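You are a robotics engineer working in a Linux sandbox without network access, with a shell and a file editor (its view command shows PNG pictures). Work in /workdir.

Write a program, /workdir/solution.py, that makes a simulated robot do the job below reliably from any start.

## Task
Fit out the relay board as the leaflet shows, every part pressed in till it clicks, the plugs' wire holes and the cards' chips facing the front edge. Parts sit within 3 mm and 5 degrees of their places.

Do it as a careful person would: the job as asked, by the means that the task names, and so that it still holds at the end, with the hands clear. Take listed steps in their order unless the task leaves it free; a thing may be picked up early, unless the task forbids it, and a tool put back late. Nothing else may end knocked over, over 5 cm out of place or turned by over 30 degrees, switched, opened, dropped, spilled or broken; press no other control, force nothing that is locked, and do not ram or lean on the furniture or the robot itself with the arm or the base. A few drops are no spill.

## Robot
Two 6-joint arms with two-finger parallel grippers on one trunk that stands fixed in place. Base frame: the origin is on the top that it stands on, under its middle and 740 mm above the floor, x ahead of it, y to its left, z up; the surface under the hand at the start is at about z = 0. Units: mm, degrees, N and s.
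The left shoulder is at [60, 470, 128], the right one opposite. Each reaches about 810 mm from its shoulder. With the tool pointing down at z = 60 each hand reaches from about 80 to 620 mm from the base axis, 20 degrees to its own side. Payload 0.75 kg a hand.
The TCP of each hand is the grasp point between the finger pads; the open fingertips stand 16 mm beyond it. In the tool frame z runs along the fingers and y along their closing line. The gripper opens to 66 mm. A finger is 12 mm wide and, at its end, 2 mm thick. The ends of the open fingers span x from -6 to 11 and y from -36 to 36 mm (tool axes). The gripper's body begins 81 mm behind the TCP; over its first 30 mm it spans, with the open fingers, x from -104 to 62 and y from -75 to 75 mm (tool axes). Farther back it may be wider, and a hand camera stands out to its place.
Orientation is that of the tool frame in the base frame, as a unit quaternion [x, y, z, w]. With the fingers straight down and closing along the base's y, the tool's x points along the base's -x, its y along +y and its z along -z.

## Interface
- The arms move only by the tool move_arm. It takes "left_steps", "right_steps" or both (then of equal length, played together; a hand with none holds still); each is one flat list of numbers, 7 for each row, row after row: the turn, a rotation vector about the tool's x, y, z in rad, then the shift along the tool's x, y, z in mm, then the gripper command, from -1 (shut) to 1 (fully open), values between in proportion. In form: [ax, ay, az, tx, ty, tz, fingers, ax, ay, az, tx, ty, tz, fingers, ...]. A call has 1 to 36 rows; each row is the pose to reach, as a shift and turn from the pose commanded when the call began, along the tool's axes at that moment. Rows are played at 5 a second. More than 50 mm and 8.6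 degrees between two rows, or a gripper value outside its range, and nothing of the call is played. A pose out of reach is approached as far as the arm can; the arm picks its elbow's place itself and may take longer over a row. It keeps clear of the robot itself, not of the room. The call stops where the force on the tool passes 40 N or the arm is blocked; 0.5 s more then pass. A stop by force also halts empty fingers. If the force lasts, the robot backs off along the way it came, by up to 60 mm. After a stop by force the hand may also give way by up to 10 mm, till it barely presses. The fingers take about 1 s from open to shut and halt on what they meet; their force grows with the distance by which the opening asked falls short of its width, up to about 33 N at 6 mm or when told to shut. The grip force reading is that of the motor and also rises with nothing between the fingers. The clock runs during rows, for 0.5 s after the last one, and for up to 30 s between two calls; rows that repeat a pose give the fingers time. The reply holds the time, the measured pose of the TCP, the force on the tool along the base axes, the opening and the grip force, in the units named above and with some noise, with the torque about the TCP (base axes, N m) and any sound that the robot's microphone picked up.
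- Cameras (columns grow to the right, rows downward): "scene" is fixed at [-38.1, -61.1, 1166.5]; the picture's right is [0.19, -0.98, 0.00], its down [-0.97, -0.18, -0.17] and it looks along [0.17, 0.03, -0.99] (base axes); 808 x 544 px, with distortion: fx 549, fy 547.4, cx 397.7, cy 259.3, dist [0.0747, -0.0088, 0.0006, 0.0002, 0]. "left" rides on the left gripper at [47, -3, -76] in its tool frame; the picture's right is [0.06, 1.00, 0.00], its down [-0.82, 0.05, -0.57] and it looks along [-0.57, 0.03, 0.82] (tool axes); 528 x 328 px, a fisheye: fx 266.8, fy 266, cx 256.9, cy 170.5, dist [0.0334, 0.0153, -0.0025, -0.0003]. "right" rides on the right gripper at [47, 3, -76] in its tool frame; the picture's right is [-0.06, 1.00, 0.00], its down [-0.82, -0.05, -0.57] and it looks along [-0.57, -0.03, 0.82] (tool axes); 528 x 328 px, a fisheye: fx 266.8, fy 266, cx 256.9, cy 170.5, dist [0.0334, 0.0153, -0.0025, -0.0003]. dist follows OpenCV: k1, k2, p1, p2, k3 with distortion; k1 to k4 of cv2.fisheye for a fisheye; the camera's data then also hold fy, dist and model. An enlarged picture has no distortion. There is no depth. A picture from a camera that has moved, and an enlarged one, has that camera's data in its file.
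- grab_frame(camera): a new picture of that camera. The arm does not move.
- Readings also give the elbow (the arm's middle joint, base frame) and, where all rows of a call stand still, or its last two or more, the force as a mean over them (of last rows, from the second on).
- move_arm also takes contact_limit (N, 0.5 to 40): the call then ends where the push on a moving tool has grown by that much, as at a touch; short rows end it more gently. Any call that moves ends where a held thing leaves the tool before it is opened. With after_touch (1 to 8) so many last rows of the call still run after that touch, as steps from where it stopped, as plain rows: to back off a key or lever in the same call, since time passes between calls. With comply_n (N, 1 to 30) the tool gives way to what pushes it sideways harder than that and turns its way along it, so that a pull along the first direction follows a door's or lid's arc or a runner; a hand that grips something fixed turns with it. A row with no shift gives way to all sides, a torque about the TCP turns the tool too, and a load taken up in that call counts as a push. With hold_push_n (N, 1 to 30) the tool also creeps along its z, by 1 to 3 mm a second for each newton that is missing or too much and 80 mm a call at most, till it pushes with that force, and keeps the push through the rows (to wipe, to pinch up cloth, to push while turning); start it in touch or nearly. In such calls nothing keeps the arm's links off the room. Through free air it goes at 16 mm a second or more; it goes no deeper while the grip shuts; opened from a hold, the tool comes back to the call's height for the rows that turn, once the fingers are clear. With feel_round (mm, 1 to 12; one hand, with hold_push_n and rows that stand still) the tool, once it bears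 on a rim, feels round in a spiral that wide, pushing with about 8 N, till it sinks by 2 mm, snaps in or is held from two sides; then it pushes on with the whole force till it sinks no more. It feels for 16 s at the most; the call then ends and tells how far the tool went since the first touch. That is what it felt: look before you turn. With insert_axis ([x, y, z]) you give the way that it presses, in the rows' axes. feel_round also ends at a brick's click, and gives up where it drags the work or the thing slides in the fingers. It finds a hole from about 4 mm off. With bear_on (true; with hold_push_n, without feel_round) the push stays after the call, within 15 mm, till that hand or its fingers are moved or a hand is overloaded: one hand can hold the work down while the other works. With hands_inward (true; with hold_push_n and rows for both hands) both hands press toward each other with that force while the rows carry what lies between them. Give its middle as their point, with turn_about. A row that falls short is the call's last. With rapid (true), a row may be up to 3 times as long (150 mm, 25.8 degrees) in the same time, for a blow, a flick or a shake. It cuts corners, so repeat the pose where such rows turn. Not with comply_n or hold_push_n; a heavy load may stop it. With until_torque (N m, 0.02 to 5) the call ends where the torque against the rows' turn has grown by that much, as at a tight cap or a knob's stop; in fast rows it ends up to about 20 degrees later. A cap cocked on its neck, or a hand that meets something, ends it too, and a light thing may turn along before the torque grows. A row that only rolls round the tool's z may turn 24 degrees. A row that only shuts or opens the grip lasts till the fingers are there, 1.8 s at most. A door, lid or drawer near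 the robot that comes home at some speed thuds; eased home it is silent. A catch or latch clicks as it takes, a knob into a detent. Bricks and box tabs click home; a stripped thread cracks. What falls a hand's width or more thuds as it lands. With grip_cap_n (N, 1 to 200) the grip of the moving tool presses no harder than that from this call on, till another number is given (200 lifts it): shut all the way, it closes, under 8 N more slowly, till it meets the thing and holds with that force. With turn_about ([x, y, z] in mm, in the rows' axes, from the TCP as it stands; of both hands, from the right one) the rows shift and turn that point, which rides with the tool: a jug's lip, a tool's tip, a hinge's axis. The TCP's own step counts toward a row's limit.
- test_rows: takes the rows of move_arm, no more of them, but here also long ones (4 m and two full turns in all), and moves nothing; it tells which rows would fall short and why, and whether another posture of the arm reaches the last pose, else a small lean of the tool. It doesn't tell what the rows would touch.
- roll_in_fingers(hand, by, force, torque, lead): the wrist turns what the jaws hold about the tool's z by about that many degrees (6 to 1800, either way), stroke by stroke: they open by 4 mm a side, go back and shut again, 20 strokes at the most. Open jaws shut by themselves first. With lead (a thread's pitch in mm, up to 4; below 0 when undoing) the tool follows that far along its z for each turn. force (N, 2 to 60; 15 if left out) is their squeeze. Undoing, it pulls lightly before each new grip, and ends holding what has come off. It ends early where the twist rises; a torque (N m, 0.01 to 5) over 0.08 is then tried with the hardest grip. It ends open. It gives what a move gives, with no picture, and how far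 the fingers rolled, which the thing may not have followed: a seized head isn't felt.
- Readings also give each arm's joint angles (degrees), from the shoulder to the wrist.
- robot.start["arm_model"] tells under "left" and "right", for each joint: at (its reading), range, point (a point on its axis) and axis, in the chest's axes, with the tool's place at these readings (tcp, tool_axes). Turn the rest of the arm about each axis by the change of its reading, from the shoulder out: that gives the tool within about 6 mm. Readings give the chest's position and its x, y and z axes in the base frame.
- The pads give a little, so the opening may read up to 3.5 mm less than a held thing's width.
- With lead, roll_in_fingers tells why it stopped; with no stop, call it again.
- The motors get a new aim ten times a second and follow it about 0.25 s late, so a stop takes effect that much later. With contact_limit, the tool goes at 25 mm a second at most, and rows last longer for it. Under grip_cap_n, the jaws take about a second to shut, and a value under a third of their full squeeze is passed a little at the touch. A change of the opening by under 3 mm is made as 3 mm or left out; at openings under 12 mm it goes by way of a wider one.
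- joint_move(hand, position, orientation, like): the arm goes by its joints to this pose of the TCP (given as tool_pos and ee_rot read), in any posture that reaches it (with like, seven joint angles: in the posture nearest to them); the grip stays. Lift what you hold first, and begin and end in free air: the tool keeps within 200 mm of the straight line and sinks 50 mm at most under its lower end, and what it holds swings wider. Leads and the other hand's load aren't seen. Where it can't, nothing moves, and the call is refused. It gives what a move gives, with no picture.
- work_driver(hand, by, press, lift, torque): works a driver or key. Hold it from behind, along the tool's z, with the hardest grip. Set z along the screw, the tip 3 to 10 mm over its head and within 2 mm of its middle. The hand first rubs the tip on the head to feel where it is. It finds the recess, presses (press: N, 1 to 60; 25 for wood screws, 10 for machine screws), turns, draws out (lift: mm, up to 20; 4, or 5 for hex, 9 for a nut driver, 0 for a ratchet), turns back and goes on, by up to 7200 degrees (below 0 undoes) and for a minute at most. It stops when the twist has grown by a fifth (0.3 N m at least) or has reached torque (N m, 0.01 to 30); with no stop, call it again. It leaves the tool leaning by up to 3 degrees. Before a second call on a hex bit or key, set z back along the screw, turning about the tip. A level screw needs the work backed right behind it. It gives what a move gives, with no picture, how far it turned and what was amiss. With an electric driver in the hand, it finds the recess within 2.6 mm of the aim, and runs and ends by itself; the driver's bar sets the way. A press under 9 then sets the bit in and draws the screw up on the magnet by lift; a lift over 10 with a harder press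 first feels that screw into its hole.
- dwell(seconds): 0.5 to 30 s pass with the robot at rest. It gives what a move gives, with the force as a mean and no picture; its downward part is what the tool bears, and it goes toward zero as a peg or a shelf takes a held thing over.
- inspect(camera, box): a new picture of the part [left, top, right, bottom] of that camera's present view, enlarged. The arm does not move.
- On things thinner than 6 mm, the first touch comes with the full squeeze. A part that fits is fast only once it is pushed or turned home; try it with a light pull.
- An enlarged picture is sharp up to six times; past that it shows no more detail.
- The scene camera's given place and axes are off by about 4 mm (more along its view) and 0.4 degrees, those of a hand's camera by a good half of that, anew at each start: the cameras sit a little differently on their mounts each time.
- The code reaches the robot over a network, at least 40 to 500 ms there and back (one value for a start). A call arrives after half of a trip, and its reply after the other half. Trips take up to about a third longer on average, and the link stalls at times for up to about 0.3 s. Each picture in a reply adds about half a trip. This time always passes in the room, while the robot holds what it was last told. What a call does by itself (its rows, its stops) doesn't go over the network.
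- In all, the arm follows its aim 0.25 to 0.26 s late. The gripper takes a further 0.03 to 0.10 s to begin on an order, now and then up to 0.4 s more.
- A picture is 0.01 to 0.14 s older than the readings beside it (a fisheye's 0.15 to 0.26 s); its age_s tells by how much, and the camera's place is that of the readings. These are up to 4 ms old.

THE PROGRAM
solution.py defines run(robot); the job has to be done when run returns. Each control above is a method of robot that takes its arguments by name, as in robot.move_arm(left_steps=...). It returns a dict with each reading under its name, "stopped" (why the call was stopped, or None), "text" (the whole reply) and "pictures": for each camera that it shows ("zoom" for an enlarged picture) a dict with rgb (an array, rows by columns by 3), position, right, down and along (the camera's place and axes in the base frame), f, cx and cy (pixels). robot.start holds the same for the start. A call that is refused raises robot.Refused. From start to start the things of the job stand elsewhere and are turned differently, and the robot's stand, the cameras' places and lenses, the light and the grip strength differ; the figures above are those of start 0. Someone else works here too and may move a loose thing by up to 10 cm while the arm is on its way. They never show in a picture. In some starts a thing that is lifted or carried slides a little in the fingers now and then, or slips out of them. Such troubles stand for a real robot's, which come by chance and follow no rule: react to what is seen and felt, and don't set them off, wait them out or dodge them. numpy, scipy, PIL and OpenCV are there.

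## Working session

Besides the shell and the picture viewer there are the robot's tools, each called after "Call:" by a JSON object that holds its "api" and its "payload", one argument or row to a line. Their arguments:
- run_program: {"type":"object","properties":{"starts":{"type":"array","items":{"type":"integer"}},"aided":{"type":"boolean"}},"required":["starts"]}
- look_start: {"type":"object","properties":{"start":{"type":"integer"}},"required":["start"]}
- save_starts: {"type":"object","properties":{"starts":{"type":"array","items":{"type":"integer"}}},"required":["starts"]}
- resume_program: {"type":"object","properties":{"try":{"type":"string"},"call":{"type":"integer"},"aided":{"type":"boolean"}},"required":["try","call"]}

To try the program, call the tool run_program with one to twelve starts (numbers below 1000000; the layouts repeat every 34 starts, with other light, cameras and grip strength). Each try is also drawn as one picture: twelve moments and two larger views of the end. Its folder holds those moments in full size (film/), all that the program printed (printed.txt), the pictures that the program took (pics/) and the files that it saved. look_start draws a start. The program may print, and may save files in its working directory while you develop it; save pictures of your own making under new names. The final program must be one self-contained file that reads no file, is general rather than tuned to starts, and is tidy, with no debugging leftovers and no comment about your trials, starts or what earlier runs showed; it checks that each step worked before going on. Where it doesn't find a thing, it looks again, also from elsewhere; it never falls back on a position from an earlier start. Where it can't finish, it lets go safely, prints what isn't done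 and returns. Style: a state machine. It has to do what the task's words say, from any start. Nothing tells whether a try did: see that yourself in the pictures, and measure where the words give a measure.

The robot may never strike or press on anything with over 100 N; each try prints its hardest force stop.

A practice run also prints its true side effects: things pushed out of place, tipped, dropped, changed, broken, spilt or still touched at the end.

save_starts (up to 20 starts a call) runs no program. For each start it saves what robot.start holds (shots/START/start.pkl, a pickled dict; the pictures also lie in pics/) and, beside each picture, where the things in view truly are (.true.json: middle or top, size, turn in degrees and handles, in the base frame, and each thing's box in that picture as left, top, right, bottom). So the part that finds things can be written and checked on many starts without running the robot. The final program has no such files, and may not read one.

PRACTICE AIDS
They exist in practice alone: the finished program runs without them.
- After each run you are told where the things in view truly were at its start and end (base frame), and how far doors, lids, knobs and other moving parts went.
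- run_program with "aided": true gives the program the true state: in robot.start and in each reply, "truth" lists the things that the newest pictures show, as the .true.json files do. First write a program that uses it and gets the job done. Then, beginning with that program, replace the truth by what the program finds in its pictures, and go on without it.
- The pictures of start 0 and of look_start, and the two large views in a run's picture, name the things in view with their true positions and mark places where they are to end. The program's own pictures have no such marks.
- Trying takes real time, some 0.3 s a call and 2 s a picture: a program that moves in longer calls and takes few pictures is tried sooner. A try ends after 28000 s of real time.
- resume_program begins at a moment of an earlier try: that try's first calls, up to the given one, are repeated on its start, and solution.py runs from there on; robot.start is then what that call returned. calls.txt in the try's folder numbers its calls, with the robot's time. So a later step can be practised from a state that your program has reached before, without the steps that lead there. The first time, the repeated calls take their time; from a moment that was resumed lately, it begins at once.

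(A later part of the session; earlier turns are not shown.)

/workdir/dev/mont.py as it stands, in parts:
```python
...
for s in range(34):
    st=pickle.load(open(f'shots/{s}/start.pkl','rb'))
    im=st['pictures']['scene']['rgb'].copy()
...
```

```bash
cd /workdir; d=$(ls -d runs/* | tail -1); cat $d/printed.txt; ls $d $d/pics
```

```text
/workdir/runs/005_start1 2
go right [330. -60. 220.] err [-1.7 -0.5 -1.5] [-0.8  -0.23  0.34] F [-8.2, -12.3, -6.7] stop None rows 13 real 2.1 clock 3.2 []
clock: 3.2
left_tool_pos: [414.2, 424.3, 260.3]
left_ee_rot: [0.0, 1.0, 0.002, -0.008]
left_contact_force: [-0.8, 0.3, 0.3]
left_mean force: [-0.34, -0.22, -0.65]
left_moment: [0.04, -0.07, 0.0]
left_width: 66.0
left_grip_force: 0.1
left_joint angles: [7.4, 0.5, 0.0, 83.3, -0.1, 97.2, 7.3]
left_elbow: [121.9, 462.0, 427.9]
right_tool_pos: [328.3, -60.5, 218.5]
right_ee_rot: [-0.003, 1.0, -0.007, 0.002]
right_contact_force: [-8.2, -12.3, -6.7]
right_mean force: [-7.15, -10.21, -5.84]
right_moment: [0.25, -0.06, 0.02]
right_width: 66.0
right_grip_force: 0.0
right_joint angles: [57.0, 28.9, 0.0, 50.3, -0.6, 101.4, 56.6]
right_elbow: [167.1, -305.0, 362.0]
right joints allow a turn about the tool's z of: [110.0, -230.0]
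chest position: [-0.1, -0.0, 127.9]
chest axes: [[1.0, 0.0, 0.0], [0.0, 1.0, 0.0], [0.0, 0.0, 1.0]]
zoom real 1.7 0.53 times; it has an f, cx and cy of its own ['stopped', 'text', '0.53 times; it has an f, cx and cy of its own', 'pictures'] (528, 528, 3)
go right [330. -60. 150.] err [ 0.2  1.9 -7. ] [-1.26  0.    0.34] F [5.8, 8.9, 3.5] stop None rows 4 real 1.0 clock 4.8 []
zoom real 1.6 1.61 times; it has an f, cx and cy of its own ['stopped', 'text', '1.61 times; it has an f, cx and cy of its own', 'pictures'] (528, 528, 3)
grab 1.3774354457855225 ['stopped', 'text', 'taken', 'pictures'] taken
dwell 4.485061883926392 clock: 10.8
left_tool_pos: [414.2, 424.3, 260.4]
left_ee_rot: [0.0, 1.0, 0.002, -0.008]
left_contact_force: [-1.0, -0.9, -0.8]
left_mean force: [-0.38, -0.09, -0.44]
left_moment: [0.09, -0.06, 0.03]
left_width: 66.0
left_grip_force: 0.1
left_joint angles: [7.4, 0.5, 0.0, 83.3, -0.1, 97.2, 7.3]
left_elbow: [121.9, 462.0, 427.9]
right_tool_pos: [330.1, -58.6, 142.8]
right_ee_rot: [-0.002, 1.0, -0.011, 0.0]
right_contact_force: [3.6, 5.8, 1.4]
right_mean force: [4.83, 7.62, 2.19]
right_moment: [-0.12, 0.12, 0.0]
right_width: 66.0
right_grip_force: 0.1
right_joint angles: [57.0, 28.7, 0.0, 65.1, -0.6, 87.3, 56.7]
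right_elbow: [167.1, -305.0, 362.0]
chest position: [-0.1, -0.0, 127.9]
chest axes: [[1.0, 0.0, 0.0], [0.0, 1.0, 0.0], [0.0, 0.0, 1.0]]
test 1.1211543083190918 {'stopped': None, 'text': 'every row is in reach', 'every row is in reach': '', 'pictures': {}}
jm 1.1631121635437012 clock: 12.2
left_tool_pos: [414.2, 424.2, 260.4]
left_ee_rot: [0.0, 1.0, 0.002, -0.008]
left_contact_force: [0.2, -0.3, 0.6]
left_moment: [0.05, -0.01, 0.02]
left_width: 66.0
left_grip_force: 0.0
left_joint angles: [7.4, 0.5, 0.0, 83.3, -0.1, 97.2, 7.3]
left_elbow: [121.9, 462.0, 427.9]
right_tool_pos: [329.8, -159.2, 139.0]
right_ee_rot: [-0.001, 1.0, -0.011, -0.008]
right_contact_force: [7.1, 9.3, 1.0]
right_moment: [-0.18, 0.08, 0.02]
right_width: 66.0
right_grip_force: 0.1
right_joint angles: [49.1, 12.9, 0.0, 90.3, -0.1, 78.4, 49.0]
right_elbow: [141.8, -375.9, 407.0]
chest position: [-0.1, -0.0, 127.9]
chest axes: [[1.0, 0.0, 0.0], [0.0, 1.0, 0.0], [0.0, 0.0, 1.0]]
go right [ 330. -160.  150.] err [ -0.5   0.4 -11.4] [-1.26  1.03  0.11] F [6.6, 8.0, 0.4] stop None rows 3 real 0.9 clock 13.4 []
go right [ 331. -160.  150.] err [ -2.   0. -12.] [-1.37  1.03  0.23] F [7.4, 8.9, 0.9] stop None rows 3 real 0.8 clock 14.6 []
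go right [ 332. -160.  150.] err [ -2.7  -0.4 -11.8] [-1.26  1.03  0.23] F [4.0, 5.4, -1.4] stop None rows 3 real 1.0 clock 15.8 []
go right [ 333. -160.  150.] err [ -2.7  -1.  -11.5] [-1.26  1.03  0.23] F [0.1, -0.8, -2.3] stop None rows 3 real 1.8 clock 17.1 []
go right [ 334. -160.  150.] err [ -2.9  -1.5 -11.3] [-1.26  1.03  0.23] F [-1.0, -0.2, -2.6] stop None rows 3 real 0.9 clock 18.3 []
go right [ 333. -160.  150.] err [ -1.9  -1.5 -11.1] [-1.26  0.92  0.23] F [2.9, 4.3, -0.4] stop None rows 3 real 0.9 clock 19.5 []
go right [ 332. -160.  150.] err [ -0.9  -1.5 -11. ] [-1.15  0.92  0.23] F [3.4, 3.0, -1.8] stop None rows 3 real 0.9 clock 20.7 []
go right [ 331. -160.  150.] err [  0.1  -1.5 -10.9] [-1.15  0.92  0.11] F [5.1, 5.4, -0.4] stop None rows 3 real 0.9 clock 21.9 []
go right [ 330. -160.  150.] err [  0.2  -1.9 -11.3] [-1.26  1.03  0.11] F [7.5, 7.9, 1.6] stop None rows 3 real 1.8 clock 23.2 []
go right [ 330. -158.  150.] err [ -0.3  -3.4 -11.2] [-1.26  1.03  0.11] F [3.1, 3.2, 0.4] stop None rows 3 real 1.2 clock 24.4 []
go right [ 330. -156.  150.] err [ -1.1  -4.5 -11. ] [-1.26  1.03  0.11] F [-1.5, -1.9, -3.0] stop None rows 3 real 1.1 clock 25.6 []
go right [ 330. -158.  150.] err [ -1.1  -2.4 -10.8] [-1.15  0.92  0.11] F [0.2, 0.8, -2.9] stop None rows 3 real 0.9 clock 26.8 []
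go right [ 330. -160.  150.] err [ -1.1  -0.4 -10.7] [-1.15  0.92  0.11] F [3.8, 5.9, -0.1] stop None rows 3 real 0.9 clock 28.0 []
runs/005_start1:
calls.txt
film
film.png
log.pkl
pics
printed.txt
solution.py

runs/005_start1/pics:
000_left.json
000_left.png
000_right.json
000_right.png
000_scene.json
000_scene.png
002_zoom.json
002_zoom.png
004_zoom.json
004_zoom.png
005_right.json
005_right.png
```

```bash
cd /workdir/runs/005_start1/pics; cat 002_zoom.json; echo; cat 004_zoom.json; echo; cat 005_right.json; python3 -c "
from PIL import Image
a=[Image.open(f) for f in ['002_zoom.png','004_zoom.png','005_right.png']]
o=Image.new('RGB',(1584,528))
for i,x in enumerate(a):o.paste(x,(528*i,0))
o.save('/workdir/tmp/a.png')"
```

```text
{"position": [281.7, -57.1, 293.1], "right": [0.0533, 0.9985, -0.0131], "down": [0.8137, -0.0359, 0.5802], "along": [0.5788, -0.0416, -0.8144], "f": 140.6, "cx": 226.4, "cy": 301.1, "age_s": 0.193}
{"position": [283.4, -54.2, 217.7], "right": [0.0531, 0.9983, -0.0211], "down": [0.8163, -0.0313, 0.5768], "along": [0.5752, -0.0478, -0.8166], "f": 428.4, "cx": 247.0, "cy": 441.5, "age_s": 0.195}
{"position": [283.4, -54.2, 217.7], "right": [0.0531, 0.9983, -0.0211], "down": [0.8163, -0.0313, 0.5768], "along": [0.5752, -0.0478, -0.8166], "f": 266.8, "cx": 256.9, "cy": 170.5, "fy": 266.0, "dist": [0.0334, 0.0153, -0.0025, -0.0003], "model": "fisheye", "age_s": 0.199}
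```

View /workdir/tmp/a.png

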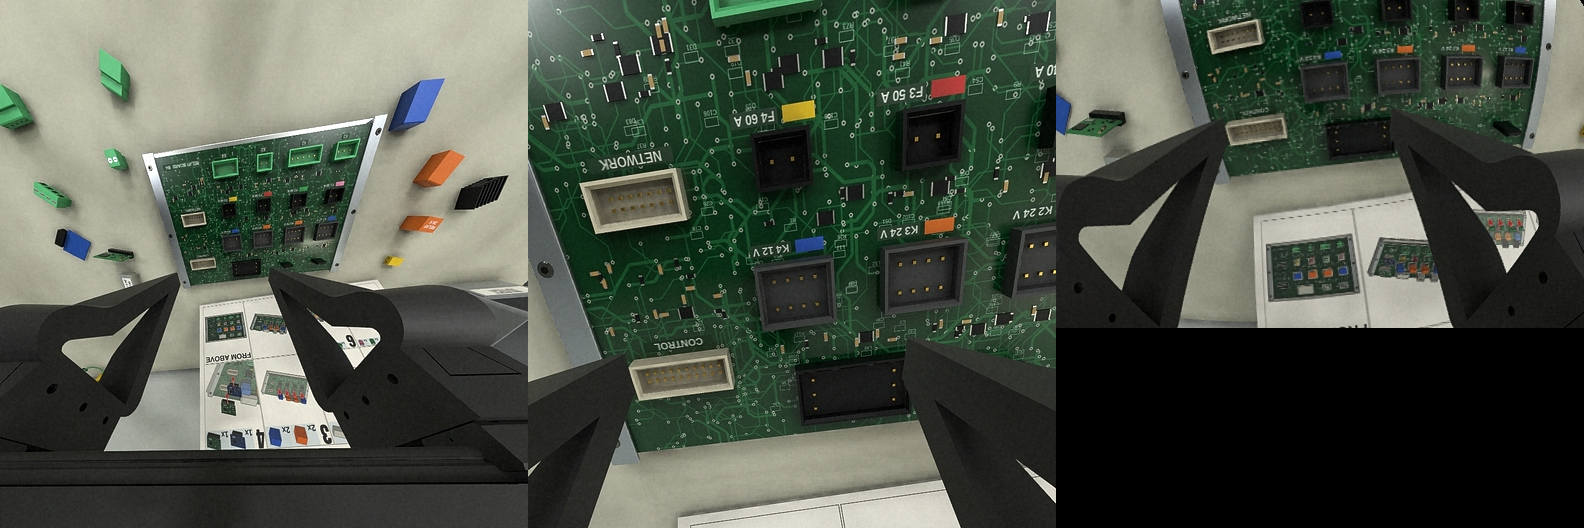

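```bash
cd /workdir; cat > dev/camlib.py <<'EOF'
import numpy as np, cv2, json, pickle
from PIL import Image
class Cam:
    def __init__(s,p):
        s.rgb=p['rgb'];s.pos=np.array(p['position'],float)
        R=np.array([p['right'],p['down'],p['along']],float).T
        u,_,v=np.linalg.svd(R);s.R=u@v
        s.K=np.array([[p['f'],0,p['cx']],[0,p.get('fy',p['f']),p['cy']],[0,0,1.]])
        s.dist=np.array(p.get('dist',[0,0,0,0,0]),float);s.fish=p.get('model')=='fisheye'
    def proj(s,P):
        P=np.asarray(P,float);c=((P.reshape(-1,3)-s.pos)@s.R)
        if s.fish: u=cv2.fisheye.projectPoints(c[:,None],np.zeros(3),np.zeros(3),s.K,s.dist)[0]
        else: u=cv2.projectPoints(c,np.zeros(3),np.zeros(3),s.K,s.dist)[0]
        return u.reshape(P.shape[:-1]+(2,))
    def ray(s,uv):
        uv=np.asarray(uv,float).reshape(-1,1,2)
        n=(cv2.fisheye.undistortPoints(uv,s.K,s.dist) if s.fish else cv2.undistortPoints(uv,s.K,s.dist)).reshape(-1,2)
        return np.c_[n,np.ones(len(n))]@s.R.T
    def hit(s,uv,z):
        d=s.ray(uv);return s.pos+d*((z-s.pos[2])/d[:,2])[:,None]
    def top(s,x0,x1,y0,y1,z,res):
        X,Y=np.meshgrid(np.arange(x1,x0,-res),np.arange(y1,y0,-res),indexing='ij')
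        u=s.proj(np.dstack([X,Y,X*0+z])).astype(np.float32)
        return cv2.remap(s.rgb,u[...,0],u[...,1],cv2.INTER_LINEAR)
def load(f):
    p=json.load(open(f[:-4]+'.json'));p['rgb']=np.array(Image.open(f).convert('RGB'));return Cam(p)
def tile(ims,n):
    h=max(i.shape[0] for i in ims);w=max(i.shape[1] for i in ims)
    o=np.zeros((h*((len(ims)+n-1)//n),w*n,3),np.uint8)
    for k,i in enumerate(ims):
        if i.ndim==2:i=np.dstack([i]*3)
        o[k//n*h:k//n*h+i.shape[0],k%n*w:k%n*w+i.shape[1]]=i
    return o
def save(im,f='/workdir/tmp/a.png'): Image.fromarray(np.ascontiguousarray(im).astype(np.uint8)).save(f)
EOF
cat > dev/t1.py <<'EOF'
import sys;sys.path.insert(0,'dev')
from camlib import *
ims=[]
for s in range(34):
    st=pickle.load(open(f'shots/{s}/start.pkl','rb'))
    c=Cam(st['pictures']['scene'])
    t=c.top(-100,700,-750,750,15,4)
    for th in json.load(open(f'shots/{s}/pics/000_scene.true.json'))['things']:
        x,y,_=th['centre'];cv2.circle(t,(int((750-y)/4),int((700-x)/4)),6,(255,0,255),1)
    for sy in (470,-470):cv2.circle(t,(int((750-sy)/4),int((700-60)/4)),int(585/4),(255,255,0),1)
    cv2.putText(t,str(s),(2,15),0,.6,(255,255,0),2)
    ims.append(t)
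save(tile(ims,5))
EOF
python3 dev/t1.py
```

```text
(no output)
```

View /workdir/tmp/a.png

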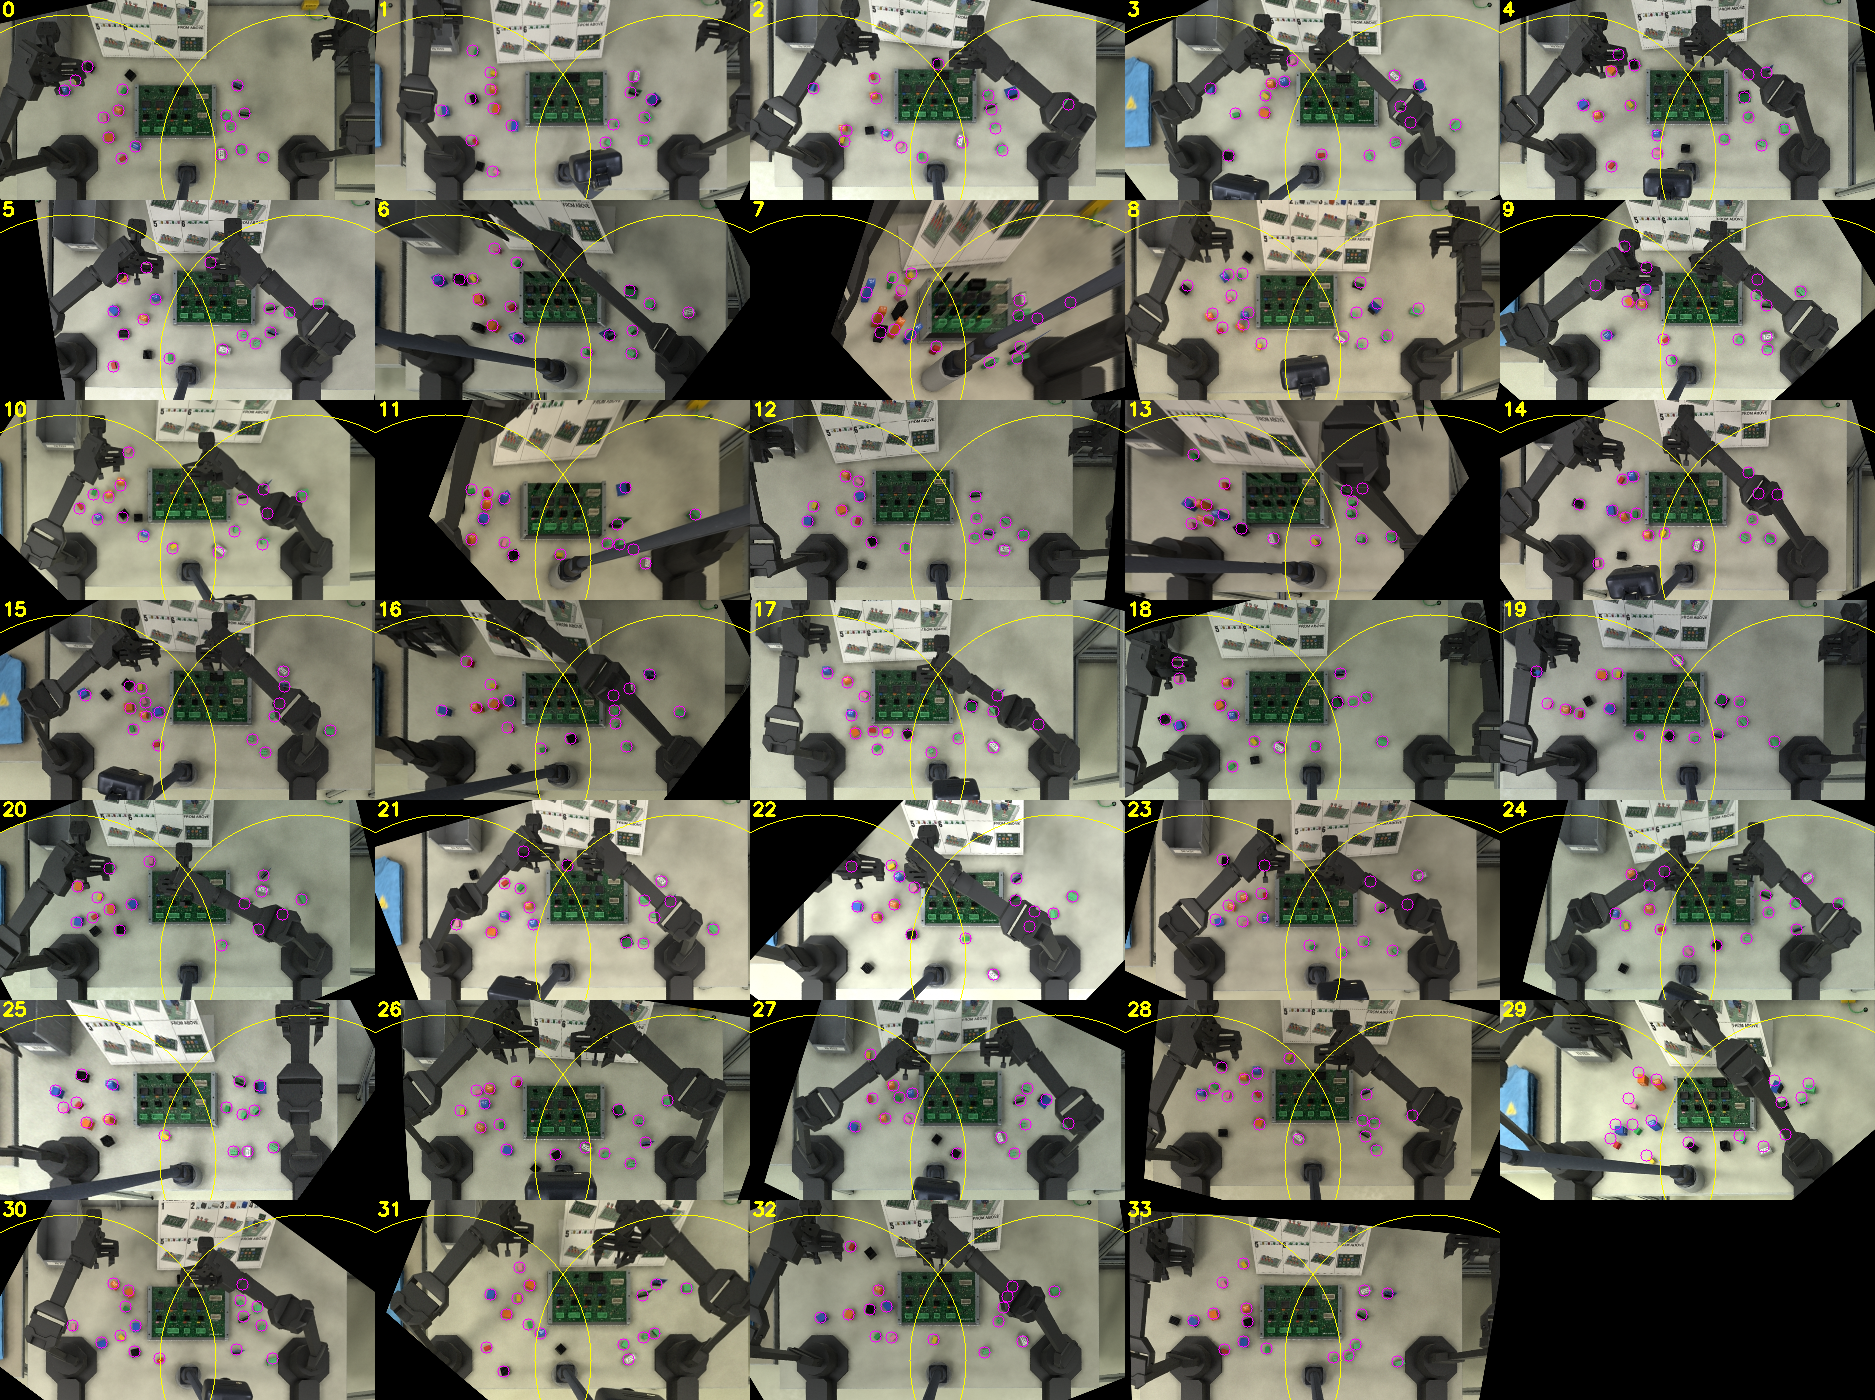

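```bash
cd /workdir; cat > dev/base0.py <<'EOF'
import numpy as np, time, pickle, os
from scipy.spatial.transform import Rotation as Rot
DOWN=np.diag([-1.,1,-1])
def Rz(d): return Rot.from_euler('z',d,degrees=True).as_matrix()
def Ry(d): return Rot.from_euler('y',d,degrees=True).as_matrix()
def Rx(d): return Rot.from_euler('x',d,degrees=True).as_matrix()
LOG=[]
class A:
    def __init__(s,robot,h):
        s.r=robot;s.h=h;s.last=robot.start
        s.p,s.R=s.read();s.g=1.
    def read(s): return np.array(s.last[s.h+'_tool_pos']),Rot.from_quat(s.last[s.h+'_ee_rot']).as_matrix()
    def go(s,p,R=None,g=None,step=45,hold=1,**kw):
        R=s.R if R is None else R; p=np.array(p,float)
        if g is not None:s.g=g
        rv=Rot.from_matrix(s.R.T@R).as_rotvec(); d=s.R.T@(p-s.p)
        n=int(max(1,np.ceil(np.linalg.norm(d)/step),np.ceil(np.degrees(np.linalg.norm(rv))/8.4)))
        rows=[[*(rv*min(1,(i+1)/n)),*(d*min(1,(i+1)/n)),s.g] for i in range(n+hold)]
        s.last=s.r.move_arm(**{s.h+'_steps':[float(x) for r in rows for x in r]},**kw)
        s.p,s.R=p,R
        LOG.append(dict(kind='move',h=s.h,p=p,R=R,r=s.last))
        if s.last['stopped']:print('STOP',s.h,p,s.last['stopped'])
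        return s.last
    def zoom(s,box,cam=None):
        r=s.r.inspect(camera=cam or s.h,box=[int(b) for b in box])
        LOG.append(dict(kind='zoom',h=cam or s.h,r=s.last,pic=r['pictures']['zoom'],truth=r.get('truth'),box=box))
        return r
EOF
cat dev/base0.py > solution.py; cat >> solution.py <<'EOF'
def run(robot):
    t0=time.time()
    L=A(robot,'left');R=A(robot,'right')
    cp=robot.start['pictures']['scene']['position']
    B={-38:(255,45),-293:(325,0),-274:(295,65)}[int(round(cp[0]))]
    park={'left':[250,640,300],'right':[250,-640,300]}
    L.go(park['left'],DOWN);R.go(park['right'],DOWN)
    p=robot.start['pictures']['scene']
    def pix(P):
        d=np.array(P)-p['position'];return np.array([d@p['right'],d@p['down']])/(d@p['along'])*p['f']+[p['cx'],p['cy']]
    for dy in (-75,75):
        u=pix([B[0],B[1]+dy,15]);w=p['f']/cp[2]*125
        L.zoom([u[0]-w*1.2,u[1]-w*.85,u[0]+w*1.2,u[1]+w*.85],'scene')
    for a,sg in ((R,-1),(L,1)):
        yy=lambda y: sg*max(sg*y,-20)
        for dx,y,z,yaw,tilt in [(0,B[1]+sg*90,170,0,0),(0,B[1],170,0,0),(30,B[1]+sg*90,110,0,0),(-50,B[1]+sg*90,110,0,0),(-50,B[1],110,0,0),(30,B[1],110,0,0),
                              (0,B[1]+sg*60,150,sg*-60,0),(0,B[1]+sg*60,150,sg*-60,25),(0,B[1]+sg*60,170,sg*-60,-25),(-30,B[1]+sg*30,150,sg*50,0),(-30,B[1]+sg*30,150,sg*50,25)]:
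            a.go([B[0]+dx,yy(y),z],Rz(yaw)@Ry(tilt)@DOWN)
            a.zoom([130,0,390,160])
        a.go([300,sg*300,250],DOWN)
        a.go(park[a.h],DOWN)
    pickle.dump(LOG,open('log.pkl','wb'))
    print('real',t0,time.time(),'pid',os.getpid())
EOF
```

```text
(no output)
```

Call:
{"api": "run_program", "payload": {
  "starts": [0,1,8]
}}

```text
start 0: the program ran to its end; ended at 65 s after 52 calls; force stops 0; side effects: none; picture: runs/006_start0/film.png
truly, at the start (base frame, mm): blue relay middle [114.0, 207.0, 17.0], turned -119.0 degrees; orange relay middle [151.0, 316.0, 11.0], turned 10.0 degrees; orange relay middle [259.0, 277.0, 17.0], turned -115.0 degrees; blue relay middle [338.0, 493.0, 17.0], turned -83.0 degrees; pink fuse middle [231.0, 337.0, 7.0], turned 93.0 degrees; green fuse middle [341.0, 260.0, 7.0], turned -127.0 degrees; red fuse middle [66.0, 265.0, 7.0], turned -147.0 degrees; yellow fuse middle [378.0, 450.0, 7.0], turned -65.0 degrees; three-way terminal plug middle [238.0, -156.0, 9.0], turned -134.0 degrees; five-way terminal plug middle [70.0, -305.0, 13.0], turned -129.0 degrees; two-way terminal plug middle [193.0, -173.0, 13.0], turned -86.0 degrees; four-way terminal plug middle [101.0, -214.0, 9.0], turned -161.0 degrees; green control card middle [247.0, -227.0, 23.0], turned -95.0 degrees; blue network card middle [359.0, -199.0, 23.0], turned -112.0 degrees; silver converter middle [84.0, -134.0, 10.0], turned -176.0 degrees; heat sink middle [435.0, 399.0, 12.0], turned -33.0 degrees
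truly, at the end (base frame, mm): blue relay middle [114.0, 207.0, 17.0], turned -119.0 degrees; orange relay middle [151.0, 316.0, 11.0], turned 10.0 degrees; orange relay middle [259.0, 277.0, 17.0], turned -115.0 degrees; blue relay middle [338.0, 493.0, 17.0], turned -83.0 degrees; pink fuse middle [231.0, 337.0, 7.0], turned 93.0 degrees; green fuse middle [341.0, 260.0, 7.0], turned -127.0 degrees; red fuse middle [66.0, 265.0, 7.0], turned -147.0 degrees; yellow fuse middle [378.0, 450.0, 7.0], turned -65.0 degrees; three-way terminal plug middle [238.0, -156.0, 9.0], turned -134.0 degrees; five-way terminal plug middle [70.0, -305.0, 13.0], turned -129.0 degrees; two-way terminal plug middle [193.0, -173.0, 13.0], turned -86.0 degrees; four-way terminal plug middle [101.0, -214.0, 9.0], turned -161.0 degrees; green control card middle [247.0, -227.0, 23.0], turned -95.0 degrees; blue network card middle [359.0, -199.0, 23.0], turned -112.0 degrees; silver converter middle [84.0, -134.0, 10.0], turned -176.0 degrees; heat sink middle [435.0, 399.0, 12.0], turned -33.0 degrees
real 1798118824.9589245 1798118913.1852674 pid 1326

start 1: the program ran to its end; ended at 59 s after 52 calls; force stops 0; side effects: none; picture: runs/006_start1/film.png
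truly, at the start (base frame, mm): blue relay middle [197.0, 205.0, 11.0], turned -93.0 degrees; orange relay middle [342.0, 290.0, 17.0], turned -105.0 degrees; orange relay middle [268.0, 278.0, 11.0], turned -111.0 degrees; blue relay middle [260.0, 483.0, 11.0], turned 99.0 degrees; pink fuse middle [14.0, 280.0, 7.0], turned -36.0 degrees; green fuse middle [500.0, 359.0, 7.0], turned 70.0 degrees; red fuse middle [137.0, 364.0, 7.0], turned 131.0 degrees; yellow fuse middle [412.0, 290.0, 7.0], turned 166.0 degrees; three-way terminal plug middle [132.0, -172.0, 9.0], turned -122.0 degrees; five-way terminal plug middle [139.0, -322.0, 9.0], turned -85.0 degrees; two-way terminal plug middle [202.0, -205.0, 13.0], turned -88.0 degrees; four-way terminal plug middle [229.0, -329.0, 13.0], turned -136.0 degrees; green control card middle [329.0, -272.0, 23.0], turned -106.0 degrees; blue network card middle [302.0, -356.0, 5.0], turned 132.0 degrees; silver converter middle [394.0, -282.0, 10.0], turned -10.0 degrees; heat sink middle [308.0, 368.0, 12.0], turned 109.0 degrees
truly, at the end (base frame, mm): blue relay middle [197.0, 205.0, 11.0], turned -93.0 degrees; orange relay middle [342.0, 290.0, 17.0], turned -105.0 degrees; orange relay middle [268.0, 278.0, 11.0], turned -111.0 degrees; blue relay middle [260.0, 483.0, 11.0], turned 99.0 degrees; pink fuse middle [14.0, 280.0, 7.0], turned -36.0 degrees; green fuse middle [500.0, 359.0, 7.0], turned 70.0 degrees; red fuse middle [137.0, 364.0, 7.0], turned 131.0 degrees; yellow fuse middle [412.0, 290.0, 7.0], turned 166.0 degrees; three-way terminal plug middle [132.0, -172.0, 9.0], turned -122.0 degrees; five-way terminal plug middle [139.0, -322.0, 9.0], turned -85.0 degrees; two-way terminal plug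 middle [202.0, -205.0, 13.0], turned -88.0 degrees; four-way terminal plug middle [229.0, -329.0, 13.0], turned -136.0 degrees; green control card middle [329.0, -272.0, 23.0], turned -106.0 degrees; blue network card middle [302.0, -356.0, 5.0], turned 132.0 degrees; silver converter middle [394.0, -282.0, 10.0], turned -10.0 degrees; heat sink middle [308.0, 368.0, 12.0], turned 109.0 degrees
real 1798118824.2522676 1798118903.8614774 pid 1310

start 8: the program ran to its end; ended at 72 s after 52 calls; force stops 0; side effects: none; picture: runs/006_start8/film.png
truly, at the start (base frame, mm): blue relay middle [250.0, 258.0, 17.0], turned -95.0 degrees; orange relay middle [202.0, 277.0, 17.0], turned -124.0 degrees; orange relay middle [245.0, 399.0, 17.0], turned -78.0 degrees; blue relay middle [404.0, 338.0, 17.0], turned -49.0 degrees; pink fuse middle [317.0, 324.0, 7.0], turned -141.0 degrees; green fuse middle [408.0, 282.0, 7.0], turned -88.0 degrees; red fuse middle [192.0, 361.0, 7.0], turned -157.0 degrees; yellow fuse middle [127.0, 203.0, 7.0], turned 68.0 degrees; three-way terminal plug middle [127.0, -201.0, 13.0], turned -99.0 degrees; five-way terminal plug middle [268.0, -425.0, 9.0], turned -110.0 degrees; two-way terminal plug middle [251.0, -176.0, 13.0], turned -82.0 degrees; four-way terminal plug middle [157.0, -300.0, 13.0], turned -138.0 degrees; green control card middle [370.0, -193.0, 23.0], turned -110.0 degrees; blue network card middle [285.0, -261.0, 5.0], turned 50.0 degrees; silver converter middle [155.0, -122.0, 10.0], turned 53.0 degrees; heat sink middle [357.0, 500.0, 12.0], turned -40.0 degrees
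truly, at the end (base frame, mm): blue relay middle [250.0, 258.0, 17.0], turned -95.0 degrees; orange relay middle [202.0, 277.0, 17.0], turned -124.0 degrees; orange relay middle [245.0, 399.0, 17.0], turned -78.0 degrees; blue relay middle [404.0, 338.0, 17.0], turned -49.0 degrees; pink fuse middle [317.0, 324.0, 7.0], turned -141.0 degrees; green fuse middle [408.0, 282.0, 7.0], turned -88.0 degrees; red fuse middle [192.0, 361.0, 7.0], turned -157.0 degrees; yellow fuse middle [127.0, 203.0, 7.0], turned 68.0 degrees; three-way terminal plug middle [127.0, -201.0, 13.0], turned -99.0 degrees; five-way terminal plug middle [268.0, -425.0, 9.0], turned -110.0 degrees; two-way terminal plug middle [251.0, -176.0, 13.0], turned -82.0 degrees; four-way terminal plug middle [157.0, -300.0, 13.0], turned -138.0 degrees; green control card middle [370.0, -193.0, 23.0], turned -110.0 degrees; blue network card middle [285.0, -261.0, 5.0], turned 50.0 degrees; silver converter middle [155.0, -122.0, 10.0], turned 53.0 degrees; heat sink middle [357.0, 500.0, 12.0], turned -40.0 degrees
real 1798118824.8486109 1798118915.3900294 pid 1322
```

```bash
cd /workdir; ls runs
```

```text
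002_start1
004_start1
005_start1
006_start0
006_start1
006_start8
```

```bash
cd /workdir; cat > dev/t2.py <<'EOF'
import sys;sys.path.insert(0,'dev')
from camlib import *
ims=[]
for s in (0,1,8):
    L=[e for e in pickle.load(open(f'runs/006_start{s}/log.pkl','rb')) if e['kind']=='zoom']
    B={0:(255,45),1:(325,0),8:(295,65)}[s]
    a=Cam(L[0]['pic']).top(B[0]-125,B[0]+125,B[1]-185,B[1],18,.4)
    b=Cam(L[1]['pic']).top(B[0]-125,B[0]+125,B[1],B[1]+185,18,.4)
    ims.append(np.hstack([b,a]))
    if s==1: ims2=[e['pic']['rgb'] for e in L[2:]]
save(tile(ims+[tile([cv2.resize(i,(154,154)) for i in ims2],6)],2))
EOF
python3 dev/t2.py
```

```text
(no output)
```

View /workdir/tmp/a.png

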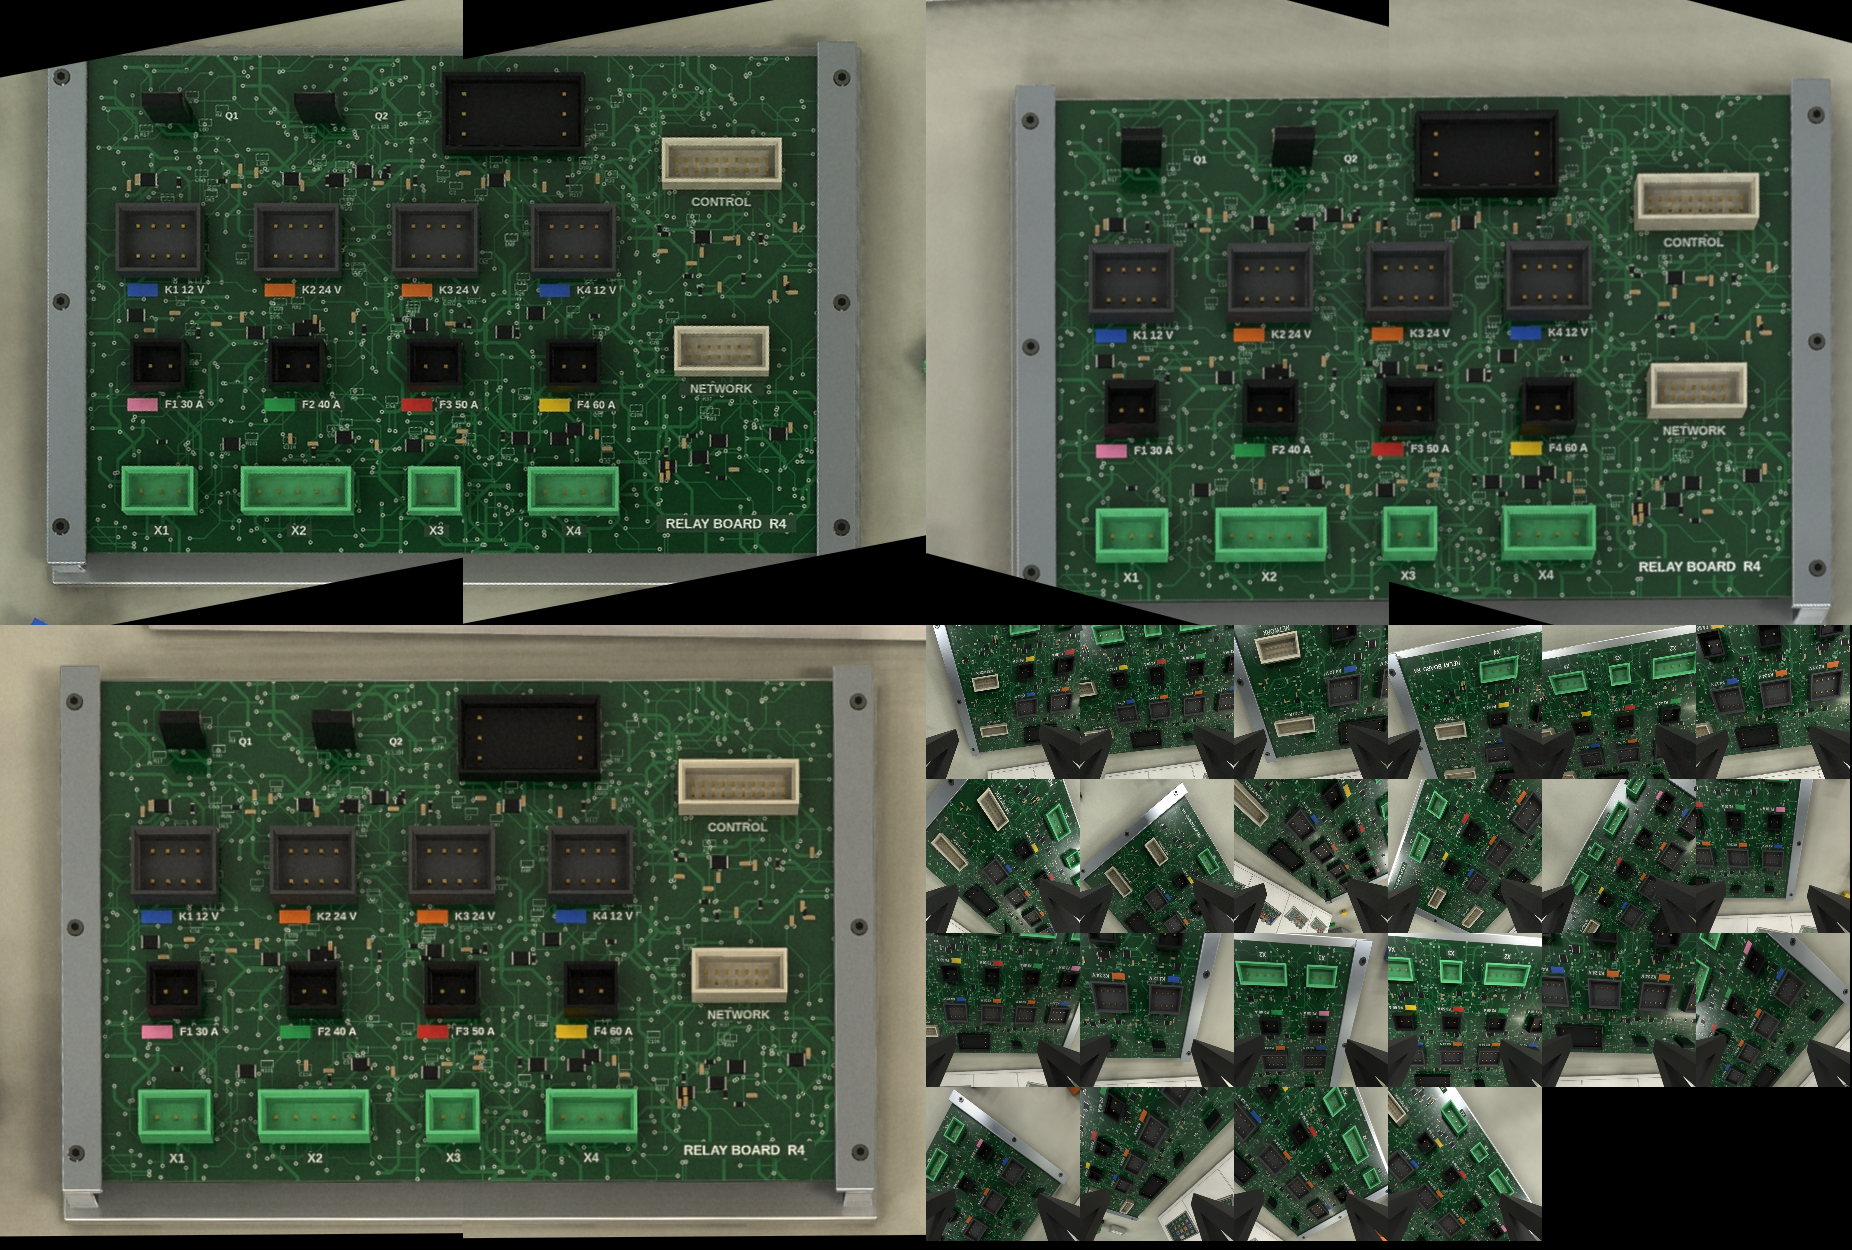

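```bash
cd /workdir; cat > dev/t2.py <<'EOF'
import sys;sys.path.insert(0,'dev')
from camlib import *
L=[e for e in pickle.load(open(f'runs/006_start1/log.pkl','rb')) if e['kind']=='zoom']
L0=[e for e in pickle.load(open(f'runs/006_start0/log.pkl','rb')) if e['kind']=='zoom']
save(tile([L[k]['pic']['rgb'] for k in (4,6,15)]+[L0[k]['pic']['rgb'] for k in (7,16,21)],3))
EOF
python3 dev/t2.py
```

```text
(no output)
```

View /workdir/tmp/a.png

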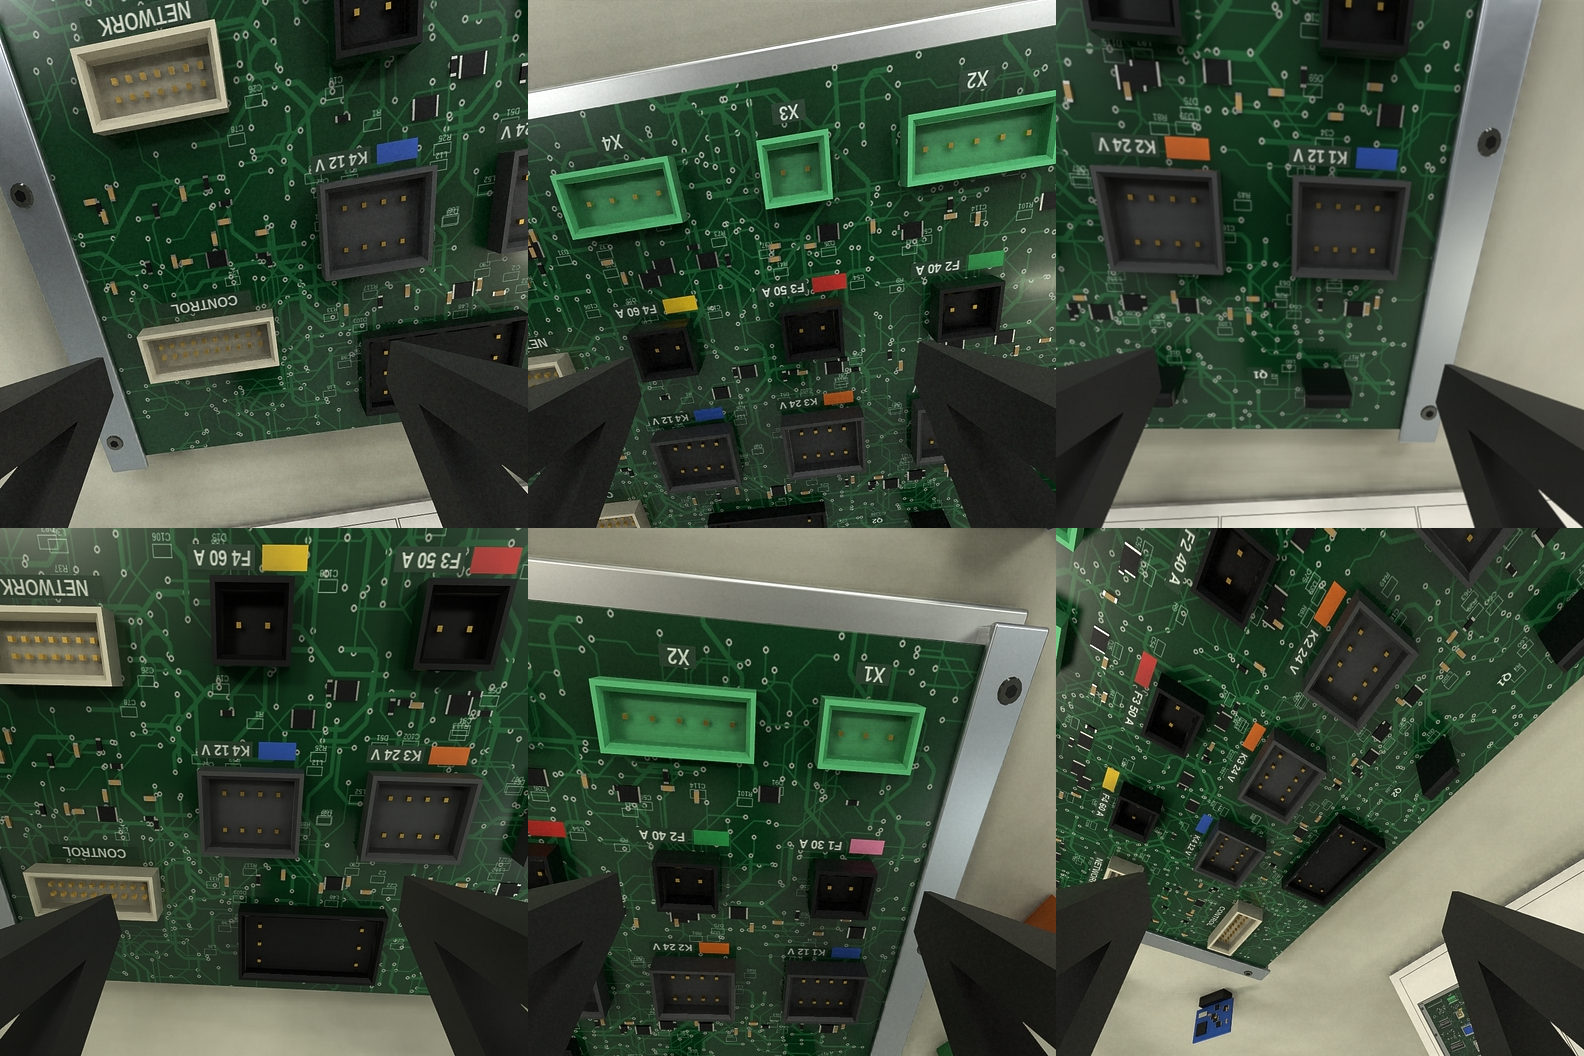

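```bash
cd /workdir; cat > dev/ba.py <<'EOF'
import sys;sys.path.insert(0,'dev')
from camlib import *
from scipy.spatial.transform import Rotation as Rot
from scipy.optimize import least_squares
from scipy.sparse import lil_matrix
RES=.3;X0,X1,Y0,Y1=-105,105,-165,165
def rect(c,z=0,res=RES): return c.top(X0,X1,Y0,Y1,z,res)
def toXY(uv): uv=np.asarray(uv,float);return np.c_[X1-uv[:,1]*RES,Y1-uv[:,0]*RES]
def feat(im):
    g=np.log(im[...,0].astype(np.float32)+im[...,1]*.5+20)
    return cv2.GaussianBlur(g,(0,0),1.)-cv2.GaussianBlur(g,(0,0),5)
def pnp(c,P,uv,thr=1.5):
    rv=Rot.from_matrix(c.R.T).as_rotvec();t=-c.R.T@c.pos
    ok,rv,t,inl=cv2.solvePnPRansac(P,uv,c.K,None,rv.reshape(3,1),t.reshape(3,1),True,500,thr)
    R=cv2.Rodrigues(rv)[0];c.R=R.T;c.pos=-R.T@t.ravel();return inl.ravel()
def match(ref,im,pts,r=14,s=5):
    out=[]
    for k,(u,v) in enumerate(pts):
        if min(u,v)<r+s or u>=ref.shape[1]-r-s or v>=ref.shape[0]-r-s:continue
        m=cv2.matchTemplate(im[v-r-s:v+r+s+1,u-r-s:u+r+s+1],ref[v-r:v+r+1,u-r:u+r+1],cv2.TM_CCOEFF_NORMED)
        j,i=np.unravel_index(m.argmax(),m.shape)
        if m[j,i]<.75 or min(i,j)==0 or max(i,j)==2*s:continue
        f=lambda a,b,c:.5*(a-c)/(a-2*b+c)
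        out.append((k,u+i-s+f(*m[j,i-1:i+2]),v+j-s+f(*m[j-1:j+2,i])))
    return np.array(out)
def run(s,B):
    L=[e for e in pickle.load(open(f'runs/006_start{s}/log.pkl','rb')) if e['kind']=='zoom']
    cams=[Cam(e['pic']) for e in L]
    for c in cams:c.pos=c.pos-[B[0],B[1],18]
    a,b=rect(cams[0]),rect(cams[1]);w=a.shape[1]//2
    ref=np.hstack([b[:,:w],a[:,w:]])
    sift=cv2.SIFT_create(4000,contrastThreshold=.015)
    k0,d0=sift.detectAndCompute(cv2.cvtColor(ref,cv2.COLOR_RGB2GRAY),None)
    F=feat(ref)
    hsv=cv2.cvtColor(cv2.GaussianBlur(ref,(0,0),2),cv2.COLOR_RGB2HSV)
    pcb=((hsv[...,0]>45)&(hsv[...,0]<85)&(hsv[...,1]>70)&(hsv[...,2]<125)&(hsv[...,2]>30)).astype(np.float32)
    pcb=cv2.blur(pcb,(33,33))>.93
    pts=cv2.goodFeaturesToTrack(F,900,.01,12,mask=pcb.astype(np.uint8),blockSize=9).reshape(-1,2).astype(int)
    P=np.c_[toXY(pts),np.zeros(len(pts))]
    obs=[]
    for n,c in enumerate(cams):
        if n>=2:
            k1,d1=sift.detectAndCompute(cv2.cvtColor(rect(c),cv2.COLOR_RGB2GRAY),None)
            ms=[m for m,m2 in cv2.BFMatcher().knnMatch(d1,d0,k=2) if m.distance<.8*m2.distance]
            p0=toXY([k0[m.trainIdx].pt for m in ms]);p1=toXY([k1[m.queryIdx].pt for m in ms])
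            ok=np.linalg.norm(p0-p1,axis=1)<45
            pnp(c,np.c_[p0,0*p0[:,0]][ok],c.proj(np.c_[p1,0*p1[:,0]])[ok],2)
        for it in range(2):
            m=match(F,feat(rect(c)),pts);k=m[:,0].astype(int)
            uv=c.proj(np.c_[toXY(m[:,1:]),0*k])
            inl=pnp(c,P[k],uv) if n>=2 else np.arange(len(k))
        obs+= [(n,k[i],*uv[i]) for i in inl]
    obs=np.array(obs);ci=obs[:,0].astype(int);pi=obs[:,1].astype(int);N=len(cams)
    Ks=np.array([[c.K[0,0],c.K[0,2],c.K[1,2]] for c in cams])
    x0=np.r_[np.array([np.r_[Rot.from_matrix(c.R).as_rotvec(),c.pos] for c in cams]).ravel(),P[:,:2].ravel()]
    def res(x):
        C=x[:6*N].reshape(-1,6);Q=np.c_[x[6*N:].reshape(-1,2),np.zeros(len(P))]
        q=Rot.from_rotvec(C[ci,:3]).inv().apply(Q[pi]-C[ci,3:])
        return np.r_[(q[:,:2]/q[:,2:]*Ks[ci,:1]+Ks[ci,1:]-obs[:,2:]).ravel(),.01*(x[6*N:]-x0[6*N:])]
    S=lil_matrix((2*len(obs)+2*len(P),len(x0)),dtype=int)
    for j in range(len(obs)):
        S[2*j:2*j+2,6*ci[j]:6*ci[j]+6]=1;S[2*j:2*j+2,6*N+2*pi[j]:6*N+2*pi[j]+2]=1
    for j in range(2*len(P)):S[2*len(obs)+j,6*N+j]=1
    r=least_squares(res,x0,jac_sparsity=S,x_scale='jac',loss='soft_l1',f_scale=.3,max_nfev=60)
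    print(s,len(obs),'rms',np.median(np.abs(r.fun[:2*len(obs)]))*1.48,np.bincount(ci))
    for c,x in zip(cams,r.x[:6*N].reshape(-1,6)):c.R=Rot.from_rotvec(x[:3]).as_matrix();c.pos=x[3:]
    pickle.dump((L,cams),open(f'tmp/ba{s}.pkl','wb'))
if __name__=='__main__':
    for s,B in {0:(255,45),1:(308,3),8:(286,60)}.items():run(s,B)
EOF
time python3 dev/ba.py
```

```text
Traceback (most recent call last):
  File "/workdir/dev/ba.py", line 69, in <module>
    for s,B in {0:(255,45),1:(308,3),8:(286,60)}.items():run(s,B)
                                                         ~~~^^^^^
  File "/workdir/dev/ba.py", line 38, in run
    pts=cv2.goodFeaturesToTrack(F,900,.01,12,mask=pcb.astype(np.uint8),blockSize=9).reshape(-1,2).astype(int)
        ~~~~~~~~~~~~~~~~~~~~~~~^^^^^^^^^^^^^^^^^^^^^^^^^^^^^^^^^^^^^^^^^^^^^^^^^^^^
cv2.error: OpenCV(4.12.0) /io/opencv/modules/imgproc/src/corner.cpp:254: error: (-215:Assertion failed) src.type() == CV_8UC1 || src.type() == CV_32FC1 in function 'cornerEigenValsVecs'


real	0m1.676s
user	0m1.431s
sys	0m0.677s
```

```bash
cd /workdir; sed -i 's/+im\[...,1\]\*.5+20)/+im[...,1]*.5+20).astype(np.float32)/' dev/ba.py; time python3 dev/ba.py
```

```text
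0 1054 rms 0.015465795820111906 [356 379   9   9   6   8  12   7  16  31   7  16  53  15   9  15   9   9
   8  15  25   9  12  19]Traceback (most recent call last):
  File "/workdir/dev/ba.py", line 69, in <module>
    for s,B in {0:(255,45),1:(308,3),8:(286,60)}.items():run(s,B)
                                                         ~~~^^^^^
  File "/workdir/dev/ba.py", line 51, in run
    inl=pnp(c,P[k],uv) if n>=2 else np.arange(len(k))
        ~~~^^^^^^^^^^^
  File "/workdir/dev/ba.py", line 15, in pnp
    R=cv2.Rodrigues(rv)[0];c.R=R.T;c.pos=-R.T@t.ravel();return inl.ravel()
                                                               ^^^^^^^^^
AttributeError: 'NoneType' object has no attribute 'ravel'

real	0m48.235s
user	0m55.100s
sys	0m9.574s
```

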